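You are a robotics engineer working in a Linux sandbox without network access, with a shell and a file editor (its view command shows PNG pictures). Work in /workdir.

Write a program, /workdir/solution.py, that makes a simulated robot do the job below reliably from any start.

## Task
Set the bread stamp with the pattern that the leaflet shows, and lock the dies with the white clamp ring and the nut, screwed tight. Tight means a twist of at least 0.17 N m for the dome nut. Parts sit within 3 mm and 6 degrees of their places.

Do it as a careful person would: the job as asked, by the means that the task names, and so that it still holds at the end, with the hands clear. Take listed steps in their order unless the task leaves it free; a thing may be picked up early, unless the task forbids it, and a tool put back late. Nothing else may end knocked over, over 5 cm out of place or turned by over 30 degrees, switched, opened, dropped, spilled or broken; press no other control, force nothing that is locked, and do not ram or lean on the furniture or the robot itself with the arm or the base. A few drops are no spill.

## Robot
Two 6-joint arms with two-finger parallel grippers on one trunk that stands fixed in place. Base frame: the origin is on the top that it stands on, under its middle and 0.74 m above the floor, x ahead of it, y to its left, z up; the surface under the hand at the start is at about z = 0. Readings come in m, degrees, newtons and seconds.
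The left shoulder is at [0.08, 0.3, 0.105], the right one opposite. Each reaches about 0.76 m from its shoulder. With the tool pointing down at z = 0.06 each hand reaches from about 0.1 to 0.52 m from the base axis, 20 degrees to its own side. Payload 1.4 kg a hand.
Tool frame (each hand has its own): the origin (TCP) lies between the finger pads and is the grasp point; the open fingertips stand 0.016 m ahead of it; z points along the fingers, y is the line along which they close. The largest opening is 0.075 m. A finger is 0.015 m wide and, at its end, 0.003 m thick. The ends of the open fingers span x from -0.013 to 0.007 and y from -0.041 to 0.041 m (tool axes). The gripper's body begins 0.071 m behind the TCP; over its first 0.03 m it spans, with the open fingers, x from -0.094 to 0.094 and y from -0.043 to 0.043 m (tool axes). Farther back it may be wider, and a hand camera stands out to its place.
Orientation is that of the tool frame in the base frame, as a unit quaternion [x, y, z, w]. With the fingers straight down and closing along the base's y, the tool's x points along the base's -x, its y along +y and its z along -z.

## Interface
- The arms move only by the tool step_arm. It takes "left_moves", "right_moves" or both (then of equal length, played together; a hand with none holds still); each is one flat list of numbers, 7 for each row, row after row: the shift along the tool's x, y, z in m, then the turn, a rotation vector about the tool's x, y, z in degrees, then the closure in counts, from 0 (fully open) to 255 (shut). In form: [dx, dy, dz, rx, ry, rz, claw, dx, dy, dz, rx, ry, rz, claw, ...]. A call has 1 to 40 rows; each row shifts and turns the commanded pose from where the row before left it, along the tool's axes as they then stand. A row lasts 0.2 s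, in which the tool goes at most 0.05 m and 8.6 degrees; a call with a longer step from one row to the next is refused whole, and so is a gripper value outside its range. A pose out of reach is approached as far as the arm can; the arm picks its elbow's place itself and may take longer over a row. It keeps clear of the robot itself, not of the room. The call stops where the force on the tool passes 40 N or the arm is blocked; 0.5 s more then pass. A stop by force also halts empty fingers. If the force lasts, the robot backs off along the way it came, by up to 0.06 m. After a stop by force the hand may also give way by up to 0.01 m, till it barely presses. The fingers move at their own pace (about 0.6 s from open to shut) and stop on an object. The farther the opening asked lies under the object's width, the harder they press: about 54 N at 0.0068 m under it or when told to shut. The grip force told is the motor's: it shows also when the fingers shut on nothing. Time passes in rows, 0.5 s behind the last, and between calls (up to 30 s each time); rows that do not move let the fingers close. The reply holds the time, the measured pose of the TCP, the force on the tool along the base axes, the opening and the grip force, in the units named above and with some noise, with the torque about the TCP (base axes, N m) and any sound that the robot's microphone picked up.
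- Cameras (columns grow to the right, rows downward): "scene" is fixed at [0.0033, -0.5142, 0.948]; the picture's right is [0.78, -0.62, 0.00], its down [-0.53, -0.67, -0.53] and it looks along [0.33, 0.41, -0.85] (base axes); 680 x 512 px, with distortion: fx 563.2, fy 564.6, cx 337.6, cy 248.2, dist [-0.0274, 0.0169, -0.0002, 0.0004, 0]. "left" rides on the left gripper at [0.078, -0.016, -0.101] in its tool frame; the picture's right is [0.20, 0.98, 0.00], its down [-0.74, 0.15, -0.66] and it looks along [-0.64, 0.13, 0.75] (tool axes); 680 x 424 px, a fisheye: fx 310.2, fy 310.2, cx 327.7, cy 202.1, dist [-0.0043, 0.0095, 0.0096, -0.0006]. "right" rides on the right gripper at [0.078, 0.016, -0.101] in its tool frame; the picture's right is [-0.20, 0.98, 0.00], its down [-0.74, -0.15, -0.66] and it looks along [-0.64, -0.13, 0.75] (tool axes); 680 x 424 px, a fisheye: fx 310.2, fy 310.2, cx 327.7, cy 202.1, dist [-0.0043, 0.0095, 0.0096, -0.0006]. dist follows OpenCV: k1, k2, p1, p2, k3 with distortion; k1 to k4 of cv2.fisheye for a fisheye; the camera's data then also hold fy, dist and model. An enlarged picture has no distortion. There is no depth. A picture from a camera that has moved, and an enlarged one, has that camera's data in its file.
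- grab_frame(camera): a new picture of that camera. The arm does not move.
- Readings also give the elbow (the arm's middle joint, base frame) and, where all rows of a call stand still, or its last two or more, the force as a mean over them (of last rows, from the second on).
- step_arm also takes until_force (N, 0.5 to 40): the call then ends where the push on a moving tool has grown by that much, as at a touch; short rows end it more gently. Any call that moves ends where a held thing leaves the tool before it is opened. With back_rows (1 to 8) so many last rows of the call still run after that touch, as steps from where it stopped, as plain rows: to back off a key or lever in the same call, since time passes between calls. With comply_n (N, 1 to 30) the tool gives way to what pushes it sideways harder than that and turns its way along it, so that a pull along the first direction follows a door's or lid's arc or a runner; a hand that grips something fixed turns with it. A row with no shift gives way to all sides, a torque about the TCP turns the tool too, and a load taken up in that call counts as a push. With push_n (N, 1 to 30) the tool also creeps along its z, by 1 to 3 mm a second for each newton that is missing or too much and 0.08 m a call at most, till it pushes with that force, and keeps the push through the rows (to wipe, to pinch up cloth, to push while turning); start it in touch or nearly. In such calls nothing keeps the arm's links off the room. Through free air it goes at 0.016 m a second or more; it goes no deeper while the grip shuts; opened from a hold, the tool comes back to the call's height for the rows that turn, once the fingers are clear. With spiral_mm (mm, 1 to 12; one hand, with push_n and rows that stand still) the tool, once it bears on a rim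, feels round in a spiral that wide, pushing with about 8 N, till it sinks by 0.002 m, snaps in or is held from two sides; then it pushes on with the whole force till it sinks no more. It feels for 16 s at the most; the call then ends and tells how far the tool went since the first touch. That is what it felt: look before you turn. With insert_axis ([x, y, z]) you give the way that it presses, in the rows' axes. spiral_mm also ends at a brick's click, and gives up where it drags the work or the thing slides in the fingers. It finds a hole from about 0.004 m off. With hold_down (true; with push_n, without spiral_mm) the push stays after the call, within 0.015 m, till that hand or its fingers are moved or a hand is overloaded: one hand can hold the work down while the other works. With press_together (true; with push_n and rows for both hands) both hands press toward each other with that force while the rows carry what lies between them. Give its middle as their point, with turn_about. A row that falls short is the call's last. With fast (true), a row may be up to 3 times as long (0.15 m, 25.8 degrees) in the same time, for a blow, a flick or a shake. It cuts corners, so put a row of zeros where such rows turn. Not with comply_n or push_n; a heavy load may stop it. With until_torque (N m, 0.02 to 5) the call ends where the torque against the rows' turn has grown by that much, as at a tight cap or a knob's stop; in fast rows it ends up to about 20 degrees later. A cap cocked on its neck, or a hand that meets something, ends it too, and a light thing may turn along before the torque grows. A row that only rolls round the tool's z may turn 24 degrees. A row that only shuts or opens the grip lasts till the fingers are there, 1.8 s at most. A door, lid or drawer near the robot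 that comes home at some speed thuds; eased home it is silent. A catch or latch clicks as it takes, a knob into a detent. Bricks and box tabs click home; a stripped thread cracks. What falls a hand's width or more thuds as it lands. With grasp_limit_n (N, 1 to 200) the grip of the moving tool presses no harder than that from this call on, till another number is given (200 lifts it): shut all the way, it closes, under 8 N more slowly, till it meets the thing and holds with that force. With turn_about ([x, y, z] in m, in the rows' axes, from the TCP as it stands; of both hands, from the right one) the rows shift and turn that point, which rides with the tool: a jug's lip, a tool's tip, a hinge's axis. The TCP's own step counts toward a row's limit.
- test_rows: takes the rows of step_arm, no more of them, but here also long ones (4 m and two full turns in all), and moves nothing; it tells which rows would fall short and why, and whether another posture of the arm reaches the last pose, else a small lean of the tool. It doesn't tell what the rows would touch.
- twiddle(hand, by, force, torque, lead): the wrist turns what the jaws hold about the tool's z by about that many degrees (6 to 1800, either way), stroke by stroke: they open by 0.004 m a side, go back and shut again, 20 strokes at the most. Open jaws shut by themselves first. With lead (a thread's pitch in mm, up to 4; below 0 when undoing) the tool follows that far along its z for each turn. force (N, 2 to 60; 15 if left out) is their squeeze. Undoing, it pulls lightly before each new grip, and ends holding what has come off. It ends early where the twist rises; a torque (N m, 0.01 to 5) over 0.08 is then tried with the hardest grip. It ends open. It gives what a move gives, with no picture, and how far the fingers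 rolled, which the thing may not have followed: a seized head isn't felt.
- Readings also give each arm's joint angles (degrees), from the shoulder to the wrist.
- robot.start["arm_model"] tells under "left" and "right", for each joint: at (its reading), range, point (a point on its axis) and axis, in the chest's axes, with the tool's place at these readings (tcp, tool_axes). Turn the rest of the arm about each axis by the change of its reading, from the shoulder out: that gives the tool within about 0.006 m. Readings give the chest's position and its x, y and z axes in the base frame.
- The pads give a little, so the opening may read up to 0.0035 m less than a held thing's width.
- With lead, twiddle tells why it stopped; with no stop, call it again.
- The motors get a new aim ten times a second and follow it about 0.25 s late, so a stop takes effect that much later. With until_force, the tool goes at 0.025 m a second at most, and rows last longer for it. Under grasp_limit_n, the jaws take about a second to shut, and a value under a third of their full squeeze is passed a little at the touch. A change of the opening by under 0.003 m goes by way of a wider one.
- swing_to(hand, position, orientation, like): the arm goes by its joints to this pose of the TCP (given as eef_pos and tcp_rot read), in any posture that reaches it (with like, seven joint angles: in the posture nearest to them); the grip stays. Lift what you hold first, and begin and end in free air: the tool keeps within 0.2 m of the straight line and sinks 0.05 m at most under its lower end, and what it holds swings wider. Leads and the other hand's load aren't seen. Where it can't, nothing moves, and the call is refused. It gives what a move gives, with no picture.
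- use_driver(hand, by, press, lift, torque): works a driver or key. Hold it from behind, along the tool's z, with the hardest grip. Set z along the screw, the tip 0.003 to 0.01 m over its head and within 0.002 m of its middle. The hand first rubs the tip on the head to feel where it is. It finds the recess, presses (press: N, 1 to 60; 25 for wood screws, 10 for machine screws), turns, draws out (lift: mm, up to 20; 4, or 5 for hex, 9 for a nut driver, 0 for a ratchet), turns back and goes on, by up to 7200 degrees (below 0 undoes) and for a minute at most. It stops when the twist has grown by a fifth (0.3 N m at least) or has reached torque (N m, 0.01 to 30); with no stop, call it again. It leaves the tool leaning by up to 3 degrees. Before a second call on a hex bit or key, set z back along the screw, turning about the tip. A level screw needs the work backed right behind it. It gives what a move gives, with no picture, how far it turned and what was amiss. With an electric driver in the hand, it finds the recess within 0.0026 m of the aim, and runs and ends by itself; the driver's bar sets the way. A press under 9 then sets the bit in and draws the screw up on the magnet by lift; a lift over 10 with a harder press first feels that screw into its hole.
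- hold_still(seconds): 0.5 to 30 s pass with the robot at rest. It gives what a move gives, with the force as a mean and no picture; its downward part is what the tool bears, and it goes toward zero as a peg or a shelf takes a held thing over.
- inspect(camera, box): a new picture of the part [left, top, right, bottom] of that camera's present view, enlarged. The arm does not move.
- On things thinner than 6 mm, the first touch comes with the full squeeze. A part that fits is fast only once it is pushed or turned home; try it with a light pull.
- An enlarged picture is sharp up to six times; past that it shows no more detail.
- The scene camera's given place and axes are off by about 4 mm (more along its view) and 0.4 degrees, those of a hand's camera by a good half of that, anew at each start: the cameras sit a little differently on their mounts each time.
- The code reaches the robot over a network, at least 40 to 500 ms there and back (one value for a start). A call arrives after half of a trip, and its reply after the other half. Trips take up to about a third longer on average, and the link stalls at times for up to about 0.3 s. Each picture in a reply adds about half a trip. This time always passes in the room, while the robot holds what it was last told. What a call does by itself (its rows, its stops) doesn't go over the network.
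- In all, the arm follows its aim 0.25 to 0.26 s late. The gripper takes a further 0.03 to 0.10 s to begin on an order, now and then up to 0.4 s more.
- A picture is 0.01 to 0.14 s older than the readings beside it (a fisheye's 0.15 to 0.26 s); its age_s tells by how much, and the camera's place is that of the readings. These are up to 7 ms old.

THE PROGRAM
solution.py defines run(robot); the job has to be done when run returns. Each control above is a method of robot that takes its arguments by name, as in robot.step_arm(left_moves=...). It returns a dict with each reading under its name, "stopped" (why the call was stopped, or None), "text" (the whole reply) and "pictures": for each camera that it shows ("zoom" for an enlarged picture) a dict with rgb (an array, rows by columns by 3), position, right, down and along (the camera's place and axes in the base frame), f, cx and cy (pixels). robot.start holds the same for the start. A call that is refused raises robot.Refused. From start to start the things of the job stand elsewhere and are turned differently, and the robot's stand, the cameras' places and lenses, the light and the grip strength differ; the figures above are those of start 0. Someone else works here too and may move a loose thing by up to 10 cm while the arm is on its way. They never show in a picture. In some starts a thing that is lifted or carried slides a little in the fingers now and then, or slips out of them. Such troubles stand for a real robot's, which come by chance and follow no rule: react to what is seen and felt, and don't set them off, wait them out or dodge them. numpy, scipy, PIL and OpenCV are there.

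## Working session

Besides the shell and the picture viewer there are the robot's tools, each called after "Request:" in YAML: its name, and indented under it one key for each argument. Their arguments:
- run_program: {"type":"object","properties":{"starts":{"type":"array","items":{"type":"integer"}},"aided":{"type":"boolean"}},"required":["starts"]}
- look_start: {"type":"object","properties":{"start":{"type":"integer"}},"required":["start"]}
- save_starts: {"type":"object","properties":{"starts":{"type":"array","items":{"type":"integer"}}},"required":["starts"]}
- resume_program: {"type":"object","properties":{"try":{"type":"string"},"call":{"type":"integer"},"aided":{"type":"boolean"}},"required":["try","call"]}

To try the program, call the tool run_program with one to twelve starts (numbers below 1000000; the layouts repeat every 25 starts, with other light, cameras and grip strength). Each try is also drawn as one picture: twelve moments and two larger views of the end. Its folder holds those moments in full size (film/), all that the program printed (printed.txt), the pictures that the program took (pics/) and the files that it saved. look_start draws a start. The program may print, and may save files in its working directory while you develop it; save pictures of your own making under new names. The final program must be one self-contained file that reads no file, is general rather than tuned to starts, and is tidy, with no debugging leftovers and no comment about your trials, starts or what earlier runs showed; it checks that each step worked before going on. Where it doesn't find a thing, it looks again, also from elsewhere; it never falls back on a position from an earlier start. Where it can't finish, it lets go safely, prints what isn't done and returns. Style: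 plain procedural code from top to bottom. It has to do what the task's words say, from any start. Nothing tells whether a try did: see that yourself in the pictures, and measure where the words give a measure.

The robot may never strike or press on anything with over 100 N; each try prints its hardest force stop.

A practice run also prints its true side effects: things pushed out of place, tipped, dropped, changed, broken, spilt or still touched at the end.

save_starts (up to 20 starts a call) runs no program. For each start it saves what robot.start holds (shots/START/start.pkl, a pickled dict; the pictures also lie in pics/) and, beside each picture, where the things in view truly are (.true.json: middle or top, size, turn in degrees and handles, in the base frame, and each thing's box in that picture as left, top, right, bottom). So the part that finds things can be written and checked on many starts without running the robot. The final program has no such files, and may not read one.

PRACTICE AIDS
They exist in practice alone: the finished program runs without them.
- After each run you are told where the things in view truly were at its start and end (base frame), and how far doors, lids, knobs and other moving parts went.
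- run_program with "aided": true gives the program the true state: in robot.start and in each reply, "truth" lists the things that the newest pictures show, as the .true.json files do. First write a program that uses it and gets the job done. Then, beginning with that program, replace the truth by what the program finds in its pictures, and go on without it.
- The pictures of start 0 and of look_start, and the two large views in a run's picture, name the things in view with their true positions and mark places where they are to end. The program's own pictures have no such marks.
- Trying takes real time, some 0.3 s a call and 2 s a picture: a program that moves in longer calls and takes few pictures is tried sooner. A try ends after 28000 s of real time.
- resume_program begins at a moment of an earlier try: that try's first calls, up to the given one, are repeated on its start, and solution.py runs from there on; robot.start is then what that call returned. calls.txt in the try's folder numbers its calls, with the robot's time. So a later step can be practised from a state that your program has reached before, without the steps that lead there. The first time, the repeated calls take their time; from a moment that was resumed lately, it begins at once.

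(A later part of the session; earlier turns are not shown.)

```bash
cd /workdir && cat src/50_motion.py src/55_look.py
```

```text
# ---------------------------------------------------------------- moving

FULL_WIDTH = 0.0749
PARKED = np.array([0.0, -25, 105, 77, 0, 0])
JOINT_ZERO = np.array([0, 0, 0, 0, 90, 0])


def take_readings(job, reply):
    """Keep the arms' state. The joint angles come rounded; the tool's position tells their finer part."""
    for arm in job["arms"]:
        name = arm["name"]
        q = (np.delete(reply[name + "_joint angles"], 2) - JOINT_ZERO) * arm["mirror"]
        here, *moved = links(arm["foot"], q + np.eye(7, 6, -1) * 0.1)[3][:, :3, 3]
        effect = (moved - here) / (0.1 * MM)
        q = q + effect @ np.linalg.solve(effect.T @ effect + 6 * np.eye(3), (reply[name + "_eef_pos"] - here) / MM)
        arm.update(q=q, width=reply[name + "_width"], force=np.array(reply[name + "_wrist_force"]),
                   moment=np.array(reply[name + "_moment"]))


def set_aim(job, arm, q):
    """Give the arm an aim close by in absolute terms, so that the rows that follow start from a known one."""
    T = links(arm["foot"], q)[3]
    try:
        take_readings(job, job["robot"].swing_to(
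            hand=arm["name"], position=T[:3, 3].tolist(), orientation=Rotation.from_matrix(T[:3, :3]).as_quat().tolist(),
            like=np.insert(q * arm["mirror"] + JOINT_ZERO, 2, 0).tolist()))
        arm["aim"] = q
    except job["robot"].Refused as refusal:
        trace("set_aim refused", refusal)
        pass


def drive(job, arm, path, width=None, **options):
    """Send one row for each posture, with the fingers set to width if it is given. False if the arm was stopped."""
    if width is not None:
        arm["asked_width"] = width
    claw = round(255 * ramp(arm["asked_width"], FULL_WIDTH, 0))
    for first in range(0, len(path), 40):
        sent, rows = links(arm["foot"], arm["aim"])[3], []
        for T in links(arm["foot"], np.array(path[first:first + 40]))[3]:
            row = np.r_[(inv(sent) @ T)[:3, 3].round(4), turn_of(inv(sent) @ T).round(2)]
            sent, rows = sent @ shift(*row[:3]) @ turn(*row[3:]), rows + row.tolist() + [claw]
        reply = job["robot"].step_arm(**{arm["name"] + "_moves": rows}, **options)
        take_readings(job, reply)
        arm["aim"] = solve(arm["foot"], sent)
        trace_move(arm, reply, len(rows) // 7)
        if reply["stopped"] or "as far as the arm can" in reply["text"]:
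            arm["aim"] = arm["q"]
            set_aim(job, arm, arm["q"].clip(LOWEST - RESERVE / 2, HIGHEST + RESERVE / 2))
            return False
    return True


def paced(arm, stops, pace):
    """Postures through the stops, spaced so that the tool goes pace (m) and 8 degrees a row at the most."""
    fine = np.r_[[stops[0]], along(stops, 0.25)]
    poses = links(arm["foot"], fine)[3]
    steps = inv(poses[:-1]) @ poses[1:]
    rows = np.r_[0, np.cumsum(np.maximum(norm(steps[:, :3, 3], axis=1) / pace, norm(turn_of(steps), axis=1) / 8) + 1e-9)]
    marks = np.linspace(0, rows[-1], int(rows[-1]) + 2)[1:]
    return list(np.stack([np.interp(marks, rows, angles) for angles in fine.T], 1))


def eased(arm):
    """An aim that keeps the arm where it is: nearer the middle of the joints' play, so that they do not creep."""
    return arm["q"] + (arm["aim"] - arm["q"]) * [0.4, 0.4, 1, 0.3, 0.3, 0.3]


def glide(job, arm, goal, pace=0.01):
    """A short move straight to the goal."""
    goal = np.where(goal == arm["q"], eased(arm), goal + FRICTION * np.clip((goal - arm["q"]) / 0.3, -1, 1))
    return drive(job, arm, paced(arm, [arm["aim"], goal], pace) + [goal])


def travel(job, arm, goal):
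    """Go round whatever is in the way. False if there is no way, or the arm did not get there."""
    way = find_way(job, arm, goal)
    if way is None or not drive(job, arm, paced(arm, [arm["aim"], *way[1:]], 0.035)):
        trace("travel failed", way is None)
        return False
    set_aim(job, arm, goal)
    return abs(arm["q"] - goal).max() < 4


def park(job, arm):
    return abs(arm["q"] - PARKED).max() < 4 or travel(job, arm, PARKED)


def make_room_for(job, arm):
    for other in job["arms"]:
        if other is not arm:
            park(job, other)


def lift(job, arm, height):
    return glide(job, arm, raised(arm, arm["q"], height))


def set_fingers(job, arm, width, **options):
    return drive(job, arm, [arm["aim"]], width, **options)


def offset(T, goal):
    """How far the goal lies from T: x, y, z in mm and the turn about the vertical in degrees."""
    return np.r_[(goal - T)[:3, 3] / MM, turn_of(goal @ inv(T))[2]]


def settle(job, arm, point, goal, tolerance):
    """Nudge the joints against their friction till point (a pose in the tool's frame) stands at the goal."""
    for attempt in range(8):
        here = tool_at(arm, arm["q"]) @ point
        off = offset(here, goal)
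        trace("  settle", off)
        if max(norm(off[:2]), abs(off[2]) / 2, abs(off[3]) / 2) < tolerance / MM * (1 + attempt / 8):
            return True
        willing = np.array([0, 1, tool_at(arm, arm["q"])[2, 2] > -0.8, 1, 1, 1])
        effect = np.array([offset(here, tool_at(arm, arm["q"] + step) @ point) / 0.1 for step in np.diag(0.1 * willing)]).T
        change = np.linalg.solve(effect.T @ effect + 0.2 * np.eye(6), effect.T @ off)
        way = np.sign(change) * (abs(change) * norm(effect * [[1], [1], [0.5], [0.5]], axis=0) > 0.5 * tolerance / MM)
        lead = np.clip(way * (arm["aim"] - arm["q"]), 0.7 * FRICTION, 1.5 * FRICTION) + 0.85 * abs(change).clip(0, 2.5)
        aim = np.where(way, arm["q"] + way * lead, eased(arm))
        if not drive(job, arm, [aim.clip(LOWEST - RESERVE, HIGHEST + RESERVE)]):
            break
    return False


# ---------------------------------------------------------------- looking

PERIOD = {"clamp ring": 22.5, "nut": 18}  # degrees after which a round part looks the same
FOUND = 0.55  # the share of a shape's edges that a picture has to show
MIDDLE = np.array([0, 0, 8 * MM])


def grey_of(picture):
    """The camera's colour cast, from the picture's greyer pixels."""
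    rgb = picture["rgb"].reshape(-1, 3)[::7] + 1.0
    tints = (rgb / rgb.mean(1, keepdims=True))[rgb.max(1) < 245]
    evenness = tints.min(1) / tints.max(1)
    return np.median(tints[evenness >= min(0.72, np.percentile(evenness, 70))], 0)


def around(centre, radius):
    return centre + radius * np.r_[np.eye(3), -np.eye(3)]


def eye_of(camera):
    return camera["pose"] if camera["name"] == "scene" else tool_at(camera, camera["q"]) @ camera["mount"]


def look(job, camera, points=None):
    """A whole picture, or an enlarged one of the points as far as they lie in view. An arm stands for its camera."""
    name, lens, box = camera["name"], camera["lens"], np.zeros((2, 2))
    if points is not None:
        pixels = project(lens, apply(inv(eye_of(camera)), points))
        box = np.array([pixels.min(0) - 6, pixels.max(0) + 6]).clip(0, np.array(lens["rgb"].shape[1::-1]) - 1)
    if (box[1] - box[0]).min() > 16:
        picture = job["robot"].inspect(camera=name, box=box.astype(int).ravel().tolist())["pictures"]["zoom"]
    else:
        picture = job["robot"].grab_frame(camera=name)["pictures"][name]
    view = make_view(picture, camera["grey"])
    if name != "scene":
        camera["told_mounts"].append(inv(links(camera["foot"], camera["q"])[3]) @ view["pose"])
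        camera["q"] = solve(camera["foot"], view["pose"] @ inv(np.mean(camera["told_mounts"][1:], 0)))
    return dict(view, pose=eye_of(camera))


def fingers_in_view(camera):
    return [] if camera["name"] == "scene" else [(finger_shape(camera["width"]), inv(camera["mount"]), 1.2 * MM)]


def shape_of(part):
    return sunk(SHAPES[part["kind"]]) if part["state"] == "set" and part["kind"] not in PERIOD else SHAPES[part["kind"]]


def blockers_near(job, camera, place, ignore=None):
    """What may hide a part at that place: the fingers, the head and the parts next to it."""
    things = [(SHAPES["head"], job["head"])]
    things += [(SHAPES[part["kind"]], part["pose"]) for part in job["parts"]
               if part is not ignore and part["state"] != "held" and norm(part["pose"][:3, 3] - place) < 0.08]
    return fingers_in_view(camera) + [(shape, inv(eye_of(camera)) @ T, 0.0) for shape, T in things]


def best_fit(view, shape, guesses, blockers, good=0.85, **options):
    best = guesses[0], 0.0
    for guess in guesses:
        best = max(best, fit(view, shape, guess, blockers, **options), key=lambda result: result[1])
        if best[1] > good:
            break
    return best


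def find_fingers(job, arm):
    """Measure how the camera sits on the hand, by the outline of the open fingers. Returns the share found, too."""
    view = look(job, arm, apply(tool_at(arm, arm["q"]), around([0, 0, -0.005], 0.05)))
    T, share = fit(view, finger_shape(arm["width"]), inv(arm["told_mounts"][-1]), (), (3 * MM, 0.2))
    trace_fit("fingers", view, finger_shape(arm["width"]), T, (), share, (arm["told_mounts"][-1] @ T)[:3, 3] / MM)
    return inv(T), share


def note_sighting(arm, seen, place, weight):
    """Use a thing's pose in the camera's frame to learn the arm's error."""
    others = [old for old in arm["sightings"] if abs(old[0] - arm["q"]).max() > 4 or norm((old[2] - place)[:3, 3]) > 0.02]
    arm["sightings"] = others + [(arm["q"], seen, place, weight)]
    calibrate(arm)


def see_head(job, arm, sure=True, learn=True):
    """The head's pose as this hand sees it, or None."""
    view = look(job, arm, apply(job["head"], level(circle(60 if sure else 100, 12), 5)))
    blockers, guess = fingers_in_view(arm), inv(view["pose"]) @ job["head"]
    if arm["held"] is not None:
        blockers.append((SHAPES[arm["held"]["kind"]], inv(arm["mount"]) @ arm["grip"], 1 * MM))
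    on_head = [(shape_of(part), inv(job["head"]) @ part["pose"]) for part in job["parts"] if part["state"] == "set"]
    whole, shape = sum((placed(*thing) for thing in on_head), SHAPES["head"]), SHAPES["head"]
    T, share = fit(view, whole, guess, blockers, (0.005, 1.5))
    if share < 0.7 or not sure:
        slid = align(view, shape, [guess], blockers, 0.015 if sure else 0.05)[0]
        T, share = best_fit(view, whole, [T] + [slid @ spin(2, a) for a in (0, -6, 6)], blockers)
    blockers += [(other, T @ place, 0.5 * MM) for other, place in on_head]
    T, share = fit(view, shape, T, blockers, (0.003, 0.5), (5, 3))
    trace_fit("head", view, shape, T, blockers, share, offset(job["head"], view["pose"] @ T), tilt_of(view["pose"] @ T))
    if share < FOUND:
        return None
    if learn:
        note_sighting(arm, T, job["head"], [0.8, 0.8, 1, 1.5, 1.5, 1])
    return eye_of(arm) @ T


def resting_poses(kind):
    """The ways in which the part can lie on a level surface, upright first."""
    downs = [(0, 0, -1), (1e-6, 0, 1), (1, 0, 0)]
    if kind not in PERIOD:
        downs += [(-0.5, 0.866, 0), (-0.5, -0.866, 0)]
    turns = [turn_onto(down, (0, 0, -1)) @ shift(*-MIDDLE) for down in downs]
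    return [shift(0, 0, -apply(T, hull_of(kind))[:, 2].min()) @ T for T in turns]


def hull_of(kind):
    points = corners(SHAPES[kind])
    if kind == "nut":
        points = np.r_[points, level(circle(7, 12), 0), level(circle(9.4, 12), 18), level(circle(4, 12), 20)]
    return points[ConvexHull(points).vertices]


def stands_upright(T):
    return tilt_of(T) < 6 and abs(T[2, 3]) < 4.5 * MM


def recognise(job, view, kind, place, blockers, reach, known=()):
    """The pose (camera frame) and share of a part that rests near the place, however it lies there."""
    shape, back = SHAPES[kind], inv(view["pose"])
    upright, *other_ways = resting_poses(kind)
    headings = np.arange(0, PERIOD[kind], PERIOD[kind] / 3) if kind in PERIOD else np.arange(0, 360, 12)
    guesses = align(view, shape, back @ shift(*place) @ spin(2, headings) @ upright, blockers, reach)
    fits = [best_fit(view, shape, [back @ T for T in known] + guesses[:5], blockers)]
    if kind in job["fallen"] and not (fits[0][1] > 0.8 and stands_upright(view["pose"] @ fits[0][0])):
        for way in other_ways:
            guesses = align(view, shape, back @ shift(*place) @ spin(2, np.arange(0, 360, 15)) @ way, blockers, reach)
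            fits.append(best_fit(view, shape, guesses[:3], blockers, spread=(0.01, 8)))
    return max(fits, key=lambda found: (found[1] - 0.25) * len(edge_points(view, shape, found[0], blockers, 6)[0]))


def see_part(job, arm, part, reach):
    """Measure a part that lies within reach (m) of where it was last seen. False if it is not there."""
    kind, middle = part["kind"], apply(part["pose"], MIDDLE)
    view = look(job, arm, around(middle, abs(hull_of(kind)).max() + reach))
    blockers, foot = blockers_near(job, arm, middle, part), apply(part["pose"], hull_of(kind))[:, 2].min()
    T, share = recognise(job, view, kind, (*middle[:2], foot), blockers, reach, [part["pose"]])
    seen = view["pose"] @ T
    trace_fit(kind, view, SHAPES[kind], T, blockers, share, offset(part["pose"], seen), tilt_of(seen))
    if share < FOUND:
        return False
    if stands_upright(seen) and abs(apply(inv(job["head"]), seen[:3, 3])[:2]).max() > 0.07:
        trust = 0.4 if kind == "nut" else 1
        note_sighting(arm, T, shift(*seen[:2, 3], 0) @ spin(2, bearing(seen[:, 0])), [0, 0, trust, trust, trust, 0])
    part["pose"] = eye_of(arm) @ T
    return True


def see_held(job, arm):
    """Measure how the part sits between the fingers. False if it is not there."""
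    if arm["width"] < 4 * MM:
        return False
    kind, shape = arm["held"]["kind"], SHAPES[arm["held"]["kind"]]
    view = look(job, arm, around(apply(tool_at(arm, arm["q"]) @ arm["grip"], MIDDLE), abs(hull_of(kind)).max() + 0.008))
    blockers, back = fingers_in_view(arm), inv(arm["mount"])
    guesses = list(back @ arm["grip"] @ spin(2, np.array([0, -1, 1]) * PERIOD.get(kind, 24) / 3))
    T, share = best_fit(view, shape, guesses, blockers, good=0.78, spread=(0.003, 3))
    if share < 0.72:
        slipped = [back @ shift(0, 0, PAD) @ spin(1, pitch) @ shift(0, 0, -PAD) @ arm["grip"] @ spin(2, heading)
                   for pitch in (0, -12, 12, -25, 25, -40, 40) for heading in (0, -7, 7, -15, 15, -30, 30)]
        T, share = best_fit(view, shape, [T] + align(view, shape, slipped, blockers, 0.01)[:6], blockers, spread=(0.005, 6))
    trace_fit("held " + kind, view, shape, T, blockers, share, (arm["mount"] @ T - arm["grip"])[:3, 3] / MM, turn_of(arm["mount"] @ T @ inv(arm["grip"])))
    if share > FOUND:
        arm["grip"] = arm["mount"] @ T
    return share > FOUND


def see_on_head(job, arm, part):
    """The head's pose and the part's pose in the head's frame, as this hand sees them; None for what is not seen."""
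    head = see_head(job, arm)
    if head is None:
        return None, None
    kind, expected = part["kind"], head @ inv(job["head"]) @ part["pose"]
    view = look(job, arm, around(apply(expected, MIDDLE), abs(hull_of(kind)).max() + 0.008))
    blockers = blockers_near(job, arm, expected[:3, 3], part)
    guesses = inv(view["pose"]) @ expected @ spin(2, np.array([0, -1, 1]) * PERIOD.get(kind, 9) / 3)
    T, share = best_fit(view, shape_of(part), guesses, blockers, spread=(0.002, 2))
    seen = inv(head) @ view["pose"] @ T
    trace_fit("set " + kind, view, shape_of(part), T, blockers, share, offset(inv(head) @ expected, seen), tilt_of(seen))
    return head, seen if share > FOUND else None


def go_and_face(job, arm, target, distance, facing=(0, 0, 1), avoid=()):
    """Bring the hand's camera to a clear view of the target, from about that distance and side.

    avoid lists postures that were tried before. False if the arm finds no such place.
    """
    make_room_for(job, arm)
    random, count = np.random.default_rng(len(avoid)), 2500
    lean, sway, roll, stretch = random.uniform([-30, -45, -90, 1], [100, 45, 90, 2], (count, 4)).T
    ray = unit(np.array([0.02, 0, 0.016]) - arm["mount"][:3, 3])
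    tools = spin(2, bearing(target - arm["foot"])) @ spin(1, -lean) @ spin(0, sway) @ spin(2, roll) @ spin(1, 180)
    sight = tools[:, :3, :3] @ ray
    tools[:, :3, 3] = target - sight * (distance * stretch)[:, None] - tools[:, :3, :3] @ arm["mount"][:3, 3]
    q = joints_for(arm, tools)
    cost = 4 * (sight @ facing) + 2 * stretch + abs(q - arm["q"]).sum(1) / 300
    cost += sum(3 * ramp(abs(q - old).max(1), 70, 0) for old in avoid)
    best = [i for i in np.argsort(cost) if joint_room(q[i]) > 2][:400]
    if not best:
        return False
    if arm["asked_width"] < FULL_WIDTH:
        set_fingers(job, arm, FULL_WIDTH)
    clear = np.array(best)[clearance(job, arm, q[best], FULL_WIDTH) > (0.025 if arm["sightings"] else 0.049)]
    return any(travel(job, arm, q[i]) for i in clear[:3])
```

```bash
cd /workdir && cat src/60_survey.py src/70_plan.py
```

```text
# ---------------------------------------------------------------- finding things on the table

CELL = 4 * MM
TABLE_GRID = np.stack(np.meshgrid(np.arange(-0.2, 1.0, CELL), np.arange(-0.9, 0.9, CELL), indexing="ij"), -1)


def open_pixels(job, view):
    """1 where the picture does not show the robot."""
    mask, back = np.ones(view["rgb"].shape[:2], np.float32), inv(view["pose"])
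    for arm in job["arms"]:
        centres, radii = arm_balls(arm, arm["q"], arm["width"])
        centres = apply(back, centres[0])
        if norm((back @ eye_of(arm))[:3, 3]) < 0.02:
            mask[silhouette(view, finger_shape(arm["width"]), inv(arm["mount"])) > 0] = 0
            centres = centres[:LINK_BALLS]
        for centre, radius in zip(centres, radii):
            if centre[2] > 2 * radius:
                cv2.circle(mask, project(view, centre).astype(int).tolist(), int(0.85 * view["f"] * radius / norm(centre)), 0, -1)
    return mask


def from_above(view, images, height, grid):
    """The images as they lie on a level plane at that height; 0 outside the view."""
    seen = apply(inv(view["pose"]), np.dstack([grid, np.full(grid.shape[:2], height)]))
    pixels = project(view, seen)
    inside = in_picture(view, pixels) & (seen[..., 2] > 0.02)
    return [sample(image, pixels) * inside for image in images]


def disc(radius, hole=-1):
    r = np.hypot(*np.ogrid[-int(radius):int(radius) + 1, -int(radius):int(radius) + 1])
    kernel = ((r <= radius) & (r > hole)).astype(np.float32)
    return kernel / kernel.sum()


def spots(job, view, colour, radius, height, centre, within):
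    """Places within that distance of centre where a patch of that colour and size lies at that height, the clearest first."""
    free, back = open_pixels(job, view), inv(view["pose"])
    known = [(SHAPES[part["kind"]], part["pose"]) for part in job["parts"] if part["state"] == "set"]
    for shape, T in known + [(LEAFLET, job["leaflet"])]:
        if T is not None and apply(back @ T, corners(shape))[:, 2].min() > 0.02:
            free[silhouette(view, shape, back @ T) > 0] = 0
    images = [likeness(view, colour if colour in HUES else "grey"), free, view["hsv"][..., 2]]
    like, free, value = from_above(view, images, height, TABLE_GRID)
    if colour == "white":
        usual = cv2.medianBlur((value * 200).clip(0, 255).astype(np.uint8), 23) / 200
        like = like * ramp(value / (usual + 0.02), 1.03, 1.35).astype(np.float32)
    inside = cv2.filter2D(like * free, -1, disc(radius / CELL)) / (cv2.filter2D(free, -1, disc(radius / CELL)) + 0.3)
    score = inside - 1.5 * cv2.filter2D(like * (free if colour in HUES else 1), -1, disc(2.4 * radius / CELL, 1.6 * radius / CELL))
    score[norm(TABLE_GRID - centre[:2], axis=2) > within] = 0
    found = []
    while len(found) < 4 and score.max() > 0.15:
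        found.append(np.r_[TABLE_GRID[np.unravel_index(score.argmax(), score.shape)], height])
        score[norm(TABLE_GRID - found[-1][:2], axis=2) < 1.8 * radius] = 0
    return found


def on_level(eye, T, height, centre=(0, 0, 0)):
    """The pose T (camera frame), slid along the line of sight till its centre is at that height, and set level."""
    seen = eye @ T
    ray = apply(seen, centre) - eye[:3, 3]
    place = eye[:3, 3] + ray * (height - eye[2, 3]) / ray[2]
    return shift(*place) @ spin(2, bearing(seen[:, 0])) @ shift(*-np.array(centre))


# ---------------------------------------------------------------- the leaflet

SHEET = shift(0, -0.0965, 0.005) @ spin(0, 60)  # x to the right and y up the page, from the middle of its lower edge
PANELS = np.array([-152, -51, 50, 150.5])  # mm; two rows of four pictures
PANEL_ROWS = (190, 63)
TOP_VIEW = (150.3, 63.3)
STEP_ICONS = [(-14, 255), (85.7, 253), (187, 255)]
DIES = ("leaf die", "sun die", "ring die", "block die")


def on_sheet(points):
    return apply(SHEET, level(np.array(points, float), 0))


def leaflet_shape():
    page = rectangle(210, 148.5) + [0, 148.5]
    frames = [rectangle(50, 65) + [x, y] for x in (-151.5, -50.5, 50.2, 151) for y in (202, 70.5)]
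    edges = [loop(on_sheet(outline)) for outline in [page, circle(45.2, 36) + TOP_VIEW, *frames]]
    return [piece("paper", [solid(on_sheet(page) + [0, 0.003, 0], on_sheet(page), slack=1)], edges)]


LEAFLET = leaflet_shape()


def leaflet_guesses(job, view):
    """Poses at which two rows of coloured pictures on pale paper would explain the view, the best first."""
    between = np.r_[PANELS - 50, 201]
    rows = [(y, np.r_[PANELS - 27, PANELS + 27], 1) for y in PANEL_ROWS]
    rows += [(y, between, 0) for y in (225, 148, 103, 15)] + [(250, PANELS - 15, 0), (282, np.arange(20, 200, 40), 0)]
    grid, rgb = TABLE_GRID[::2, ::2], cv2.GaussianBlur(view["rgb"], (0, 0), 1)
    images = [np.sqrt(rgb.min(2) / 255), ramp(view["hsv"][..., 1], 0.1, 0.4), open_pixels(job, view)]
    maps = []
    for y, _, _ in rows:
        pale, coloured, free = from_above(view, images, on_sheet([[0, y]])[0, 2], grid)
        maps.append(cv2.blur(np.dstack([free, coloured * free, pale * free, pale * pale * free]).astype(np.float32), (2, 2)))
    guesses = []
    for heading in range(-180, 180, 5):
        sums = np.zeros((2, *maps[0].shape), np.float32)
        for (y, xs, inked), layer in zip(rows, maps):
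            for point in apply(spin(2, heading), on_sheet([[x, y] for x in xs])):
                sums[inked] += np.roll(layer, -np.round(point[:2] / (2 * CELL)).astype(int), (0, 1))
        count = sums[..., 0] + 1e-3
        coloured, pale, square = (sums[..., k] / count for k in (1, 2, 3))
        score = coloured[1] - coloured[0] + 2 * (pale[0] - pale[1]) - 2 * np.sqrt(abs(square[0] - pale[0] ** 2))
        score *= np.sqrt(count[0] * count[1]) / (np.sqrt(count[0] * count[1]) + 8)
        best = np.unravel_index(score.argmax(), score.shape)
        guesses.append((score[best], shift(*grid[best], 0) @ spin(2, heading)))
    return [T for _, T in sorted(guesses, key=lambda guess: -guess[0])[:6]]


def find_leaflet(job, camera):
    view = look(job, camera)
    view["open"] = open_pixels(job, view)
    guesses = [inv(view["pose"]) @ T for T in leaflet_guesses(job, view)]
    T, share = best_fit(view, LEAFLET, guesses, (), spread=(0.01, 2), reaches=(10, 5, 3))
    trace_fit("leaflet", view, LEAFLET, T, (), share, (view["pose"] @ T)[:3, 3] / MM, turn_of(view["pose"] @ T))
    if share > 0.45:
        read_leaflet(job, camera, view["pose"] @ T)


def read_leaflet(job, camera, guess):
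    """Measure the leaflet's pose, and read the dies that it shows: six in the top view, and one for each step."""
    view = look(job, camera, apply(guess, corners(LEAFLET)))
    view["open"] = open_pixels(job, view)
    T, share = fit(view, LEAFLET, inv(view["pose"]) @ guess, (), (0.01, 2), (16, 8, 4, 3))
    trace_fit("page", view, LEAFLET, T, (), share, (view["pose"] @ T)[:3, 3] / MM, turn_of(view["pose"] @ T))
    if share < 0.5:
        return
    job["leaflet"] = on_level(view["pose"], T, 0.13, (0, -0.02, 0.13))
    for index, centre in enumerate(np.r_[circle(29, 6) + TOP_VIEW, STEP_ICONS]):
        pixels = project(view, apply(T, on_sheet(np.r_[circle(2, 6), circle(5, 12)] + centre)))[None]
        shares = [sample(likeness(view, SHAPES[kind][0]["colour"]), pixels).mean() for kind in DIES]
        if in_picture(view, pixels).all() and sample(view["open"], pixels).min() > 0.5 and 2 * max(shares) - sum(shares) > 0.6:
            job["printed"][index] = DIES[np.argmax(shares)]
    trace("printed", job["printed"])


# ---------------------------------------------------------------- the first look round

def find_head(job, camera):
    for place in spots(job, look(job, camera), "brown", 0.05, HEAD_HEIGHT + 0.004, np.array([0.3, 0]), 0.5):
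        view = look(job, camera, around(place, 0.1))
        view["open"], shape = open_pixels(job, view), SHAPES["head"]
        slid = align(view, shape, [inv(view["pose"]) @ shift(*place[:2], HEAD_HEIGHT)], (), 0.04)[0]
        T, share = best_fit(view, shape, slid @ spin(2, np.arange(0, 60, 7.5)), (), good=1)
        trace_fit("find head", view, shape, T, (), share, (view["pose"] @ T)[:3, 3] / MM, turn_of(view["pose"] @ T))
        if share > FOUND and tilt_of(view["pose"] @ T) < 10:
            job["head"] = on_level(view["pose"], T, HEAD_HEIGHT)
            return


def find_head_and_leaflet(job):
    """Use the scene camera, before and after the arms draw back, and then the hands' cameras as they pan."""
    scene = job["scene"]
    pans = [(arm, side * np.sign(arm["foot"][1])) for side in (-35, -10, -60) for arm in job["arms"]]
    for index, (camera, pan) in enumerate([(scene, 0), (scene, 0), *pans]):
        if index:
            make_room_for(job, camera)
        if pan and not travel(job, camera, PARKED + [pan, 0, 0, 0, 0, 0]):
            continue
        if job["leaflet"] is None or None in job["printed"] and not pan:
            find_leaflet(job, camera)
        if job["head"] is None and index:
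            find_head(job, camera)
        if job["head"] is not None and job["leaflet"] is not None:
            turned = bearing((inv(job["head"]) @ job["leaflet"])[:, 0])
            job["head"] = job["head"] @ spin(2, 60 * round(turned / 60))
            return True
    return False


def learn_arm(job, arm):
    """Look at the head from several sides, to learn the camera's seat and the error of the arm's readings."""
    tried, clearest = [], 0.5
    while len(arm["sightings"]) < 3 and len(tried) < 6 and go_and_face(job, arm, job["head"][:3, 3], 0.2, avoid=tried):
        tried.append(arm["q"])
        if clearest < 0.85:
            mount, share = find_fingers(job, arm)
            if share > clearest:
                arm["mount"], clearest = mount, share
        see_head(job, arm, sure=False)
    trace("error", arm["name"], arm["error"], error_at_home(arm) / MM)
    return len(arm["sightings"]) > 1


def agree_on_origin(job):
    """The arms know better than the scene camera where the base is: move all that is known to suit them."""
    change = shift(*-np.mean([error_at_home(arm)[:2] for arm in job["arms"]], 0), 0)
    job.update(head=change @ job["head"], leaflet=change @ job["leaflet"])
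    job["scene"]["pose"] = change @ job["scene"]["pose"]
    for arm in job["arms"]:
        arm["sightings"] = [(q, seen, change @ place, weight) for q, seen, place, weight in arm["sightings"]]
        calibrate(arm)
    job["table"] += [job["head"][:2, 3], job["leaflet"][:2, 3]]


def read_steps(job):
    """What goes where, in the leaflet's order: (kind, pocket) for the dies, then clamp ring and nut. Or None."""
    tried = []
    for arm in job["arms"] * 3:
        if None in job["printed"]:
            page = job["leaflet"] @ SHEET
            if go_and_face(job, arm, apply(page, [0.08, 0.15, 0]), 0.28, page[:3, 2], tried):
                tried.append(arm["q"])
                read_leaflet(job, arm, job["leaflet"])
    pattern, order = job["printed"][:6], job["printed"][6:]
    if None in pattern:
        return None
    pockets = sorted(range(6), key=lambda pocket: (order + pattern).index(pattern[pocket]))
    return [(pattern[pocket], pocket) for pocket in pockets] + [("clamp ring", None), ("nut", None)]


# ---------------------------------------------------------------- finding the parts

def nearest_arm(job, place):
    return min(job["arms"], key=lambda arm: norm(arm["foot"] - place))


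def missing(job, wanted):
    return [kind for kind, number in wanted.items() if sum(part["kind"] == kind for part in job["parts"]) < number]


def scan(job, camera, wanted):
    """Add the parts that this camera shows to those known, till there are as many of each kind as wanted."""
    wide, centre = look(job, camera), job["head"][:3, 3]
    for kind in missing(job, wanted):
        shape, radius = SHAPES[kind], 0.012 if kind == "nut" else 0.018
        places = spots(job, wide, shape[0]["colour"], radius, 0.01, centre, 0.65)
        if kind in job["fallen"] and camera is not job["scene"]:
            places = spots(job, wide, shape[0]["colour"], radius, HEAD_HEIGHT + 0.018, centre, 0.06)[:2] + places
        for place in places:
            taken = [apply(part["pose"], MIDDLE) for part in job["parts"] if part["state"] == "loose"]
            if kind not in missing(job, wanted) or any(norm(place - other) < 0.025 for other in taken):
                continue
            view = look(job, camera, around(place, 0.05))
            blockers = blockers_near(job, camera, place)
            T, share = recognise(job, view, kind, place - [0, 0, 0.01], blockers, 0.02)
            seen, coloured = view["pose"] @ T, likeness(view, shape[0]["colour"])[silhouette(view, shape, T) > 0]
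            visible, whole = (len(edge_points(view, shape, T, things, 6)[0]) for things in (blockers, ()))
            trace_fit("scan " + kind, view, shape, T, blockers, share, seen[:3, 3] / MM, bearing(seen[:, 0]), tilt_of(seen), coloured.mean() if share else 0, visible, whole)
            if share < FOUND or coloured.mean() < 0.3 or visible < 0.45 * whole:
                continue
            if tilt_of(seen) < 6 and abs(seen[2, 3]) < 0.035 * T[2, 3]:
                seen = on_level(view["pose"], T, MIDDLE[2], MIDDLE)
            elif kind not in job["fallen"]:
                continue
            known = [part["pose"] for part in job["parts"]] + job["mirages"] * (camera is job["scene"])
            if all(norm((other - seen)[:3, 3]) > 0.008 for other in known):
                job["parts"].append(dict(kind=kind, pose=seen, state="loose", failed=[]))
                job["table"].append(seen[:2, 3])


def search(job, wanted, near=None):
    """Look till as many parts are known as wanted: near a place if there is one, from afar, and then all round."""
    all_round = [job["head"][:3, 3], *apply(job["head"], level(circle(280, 8)[[0, 4, 6, 7, 5, 1, 3]], -74))]
    close_by, tried = [near] * (near is not None), []
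    for step in close_by + [job["scene"]] + close_by * 2 + job["arms"] + all_round:
        if not missing(job, wanted):
            return True
        if isinstance(step, dict):
            make_room_for(job, job["scene"])
            scan(job, step, wanted)
        elif go_and_face(job, nearest_arm(job, step), step, 0.27, avoid=tried[-2:]):
            tried.append(nearest_arm(job, step)["q"])
            scan(job, nearest_arm(job, step), wanted)
    return not missing(job, wanted)


def find_another(job, kind, near=None):
    return search(job, {kind: 1 + sum(part["kind"] == kind for part in job["parts"])}, near)


def find_again(job, part, near):
    """The part is not where it was thought to be; from now on, its kind may also be found fallen over."""
    trace("LOST", part["kind"], near / MM)
    job["parts"] = [other for other in job["parts"] if other is not part]
    job["mirages"].append(part["pose"])
    job["fallen"].add(part["kind"])
    find_another(job, part["kind"], near)


# ---------------------------------------------------------------- choosing a hand and a grasp

PAD = 11 * MM  # the pads grip this far ahead of the TCP
GRIPS = {  # height of the fingertips (mm), outline between the pads (mm), bearings of the tool
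    "leaf die": (10.3, LEAF_OUTLINE, np.arange(0, 360, 15)),
    "sun die": (10.3, circle(10.42, 8), np.arange(0, 360, 22.5)),
    "ring die": (10.3, circle(9.63, 32), np.arange(0, 360, 22.5)),
    "clamp ring": (3.5, circle(20, 16), np.arange(11.25, 360, 22.5)),
    "nut": (5.5, circle(12, 20), np.arange(9, 360, 18))}


def grasp_from_above(tip, bearings, lean, sway=0):
    """Tool poses on a part's z axis, with the fingers' lowest corner at tip (mm).

    The tool leans about the line of closing, and that line slopes by sway.
    """
    height = tip + 5 * np.cos(np.radians(lean)) + 6 * abs(np.sin(np.radians(lean))) + 0.22 * abs(sway)
    return shift(0, 0, height * MM) @ spin(2, bearings) @ spin(0, sway) @ spin(1, 180 + lean) @ shift(0, 0, -PAD)


def grasps_for(kind):
    """Tool poses in the part's frame; for each, the part's width between the pads and a cost for a poorer hold."""
    tip, outline, bearings = GRIPS[kind]
    widths = np.ptp(spin(2, bearings)[:, :2, 1] @ outline.T, axis=1).round()
    styles = [(tip, lean, 0) for lean in range(-45, 46, 5)]
    styles += [(max(tip, 8.5 * (kind == "nut")), lean, sway) for lean in (-45, -50, -54, -58) for sway in (0, -10, 10, -20, 20)]
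    poses = [grasp_from_above(tip, bearings, lean, sway) for tip, lean, sway in styles]
    flaws = [abs(sway) / 4 + np.minimum((widths - widths.min()) / 2, 1.5) for _, _, sway in styles]
    return np.concatenate(poses), np.tile(widths * MM, len(styles)), np.concatenate(flaws)


def grasp_costs(job, arm, part, tools, widths, least_gap=0.0):
    """How awkward each tool pose is for the arm; infinite where it is out of reach or touches something."""
    q = joints_for(arm, tools)
    room, costs = joint_room(q), np.full(len(tools), np.inf)
    for width in np.unique(widths):
        usable = (room > -1e-3) & (widths == width)
        if usable.any():
            gap = clearance(job, arm, q[usable], width, ignore=part)
            lean, slant = 180 - tilt_of(tools[usable]), 180 - tilt_of(tools[usable] @ arm["mount"])
            cost = (lean / 25) ** 2 + 1.5 * ramp(room[usable], 5, 0) ** 2 + 3 * ramp(slant, 50, 85) ** 2
            cost += 3 * ramp(q[usable, 2], 62, 27) ** 2 + (q[usable, 5] / 150) ** 2
            costs[usable] = np.where(gap > least_gap, cost, np.inf)
    return costs


def lenient_costs(job, arm, part, tools, width):
    """Like grasp_costs, but a pose counts as reached if the tool gets within a few degrees of it."""
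    reached = tool_at(arm, posture(arm, tools))
    miss = norm(turn_of(reached @ inv(tools)), axis=1) / 4 + norm((reached - tools)[:, :3, 3], axis=1) / (3 * MM)
    return np.where(miss < 1, 2 * miss + grasp_costs(job, arm, part, reached, width, -2 * MM), np.inf)


def free_spots(job, part):
    """Places on the table with room all round, the handiest first: some for both arms, one near each."""
    grid = np.array([[x, y, 0.01] for x in np.arange(0.12, 0.53, 0.02) for y in np.arange(-0.44, 0.45, 0.02)])
    table = ConvexHull(job["table"]).equations
    grid = grid[(grid[:, :2] @ table[:, :2].T + table[:, 2]).max(1) < 0]
    room = gap_to(surroundings(job, part), grid[:, None], 0.0, enough=0.09)
    ranges = np.array([norm((grid - arm["foot"])[:, :2], axis=1) for arm in job["arms"]])
    leaflet = gap_to([(LEAFLET_AND_WALL, job["leaflet"]), (MAST, np.eye(4))], grid[:, None], 0.0, enough=0.13)
    merit, strain, spots = np.where(room > 0.04, 2 * room + leaflet, -np.inf), abs(ranges - 0.3), []
    for cost in (strain.max(0), strain.max(0), strain.max(0), *strain):
        best = np.argmax(merit - cost)
        if np.isfinite(merit[best]):
            spots.append(grid[best, :2])
            merit[norm(grid - grid[best], axis=1) < 0.07] = -np.inf
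    return spots


def table_poses(job, part):
    return [T for spot in free_spots(job, part) for T in shift(*spot, 0) @ spin(2, np.arange(0, 360, 30))]


def with_other_parked(job, arm):
    return dict(job, arms=[other if other is arm else dict(other, q=PARKED) for other in job["arms"]])


def plan_transfer(job, part, seats):
    """The first move of the cheapest chain that takes the part to one of the seats, if need be by way of the table.

    Returns its cost in all, the arm, the grasp with its width and number, and the stop on the table (None for a seat).
    """
    grasps, widths, flaws = grasps_for(part["kind"])

    def costs_at(poses, opening):
        return np.array([np.concatenate([grasp_costs(with_other_parked(job, arm), arm, part, T @ grasps, widths + opening)
                                         + flaws / 2 for arm in job["arms"]]) for T in poses])

    taking = costs_at([part["pose"]], 10 * MM)[0] + np.bincount(part["failed"], minlength=2 * len(grasps)) * 1.5
    seating = 2 * costs_at(job["head"] @ seats, 5 * MM).min(0)
    stops, onward = [None], seating[None]
    if (taking + seating).min() > 4:
        stops += table_poses(job, part)
        at_stops = costs_at(stops[1:], 10 * MM)
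        for _ in range(4):
            onward = np.r_[[seating], at_stops + 4 + (at_stops + onward.min(0)).min(1, keepdims=True)]
    stop, number = np.unravel_index(np.argmin(taking + onward), onward.shape)
    hand, grasp = divmod(number, len(grasps))
    return dict(cost=(taking + onward).min(), part=part, arm=job["arms"][hand], grasp=grasps[grasp], width=widths[grasp],
                number=number, stop=stops[stop])


def plan_stroke(job, nut):
    """The arm and the tool poses (nut's frame) for the longest clockwise stroke round the stud, or None."""
    bearings, best, choice = np.arange(360, 0, -STROKE_STEP), 0, None
    for arm in job["arms"]:
        for lean in range(-35, 36, 5):
            tools = grasp_from_above(GRIPS["nut"][0], bearings, lean)
            costs = sum(grasp_costs(with_other_parked(job, arm), arm, nut, job["head"] @ shift(0, 0, z) @ tools,
                                    NUT_OPENING) for z in (NUT_STARTED, NUT_HOME))
            for first in range(len(tools)):
                length = np.argmin(np.r_[np.isfinite(np.roll(costs, -first))[:25], False])
                merit = (length - 2) / (1 + (lean / 30) ** 2) - np.roll(costs, -first)[:length].sum() / 50
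                if merit > best:
                    best, choice = merit, (arm, np.roll(tools, -first, 0)[:length])
    return choice


CLAMP_HOME, NUT_STARTED, NUT_HOME = 8.53 * MM, 24.7 * MM, 18.5 * MM  # heights in the head's frame
NUT_OPENING = 34 * MM
STROKE_STEP = 7.5


def seats_for(kind, pocket):
    """Where the part is let go, in the head's frame; a round one may be turned any way."""
    if pocket is not None:
        return spin(2, [60 * pocket]) @ shift(MOTIF_RADIUS, 0, 0)
    return shift(0, 0, NUT_STARTED if kind == "nut" else 16.5 * MM) @ spin(2, np.arange(0, 360, 15))
```

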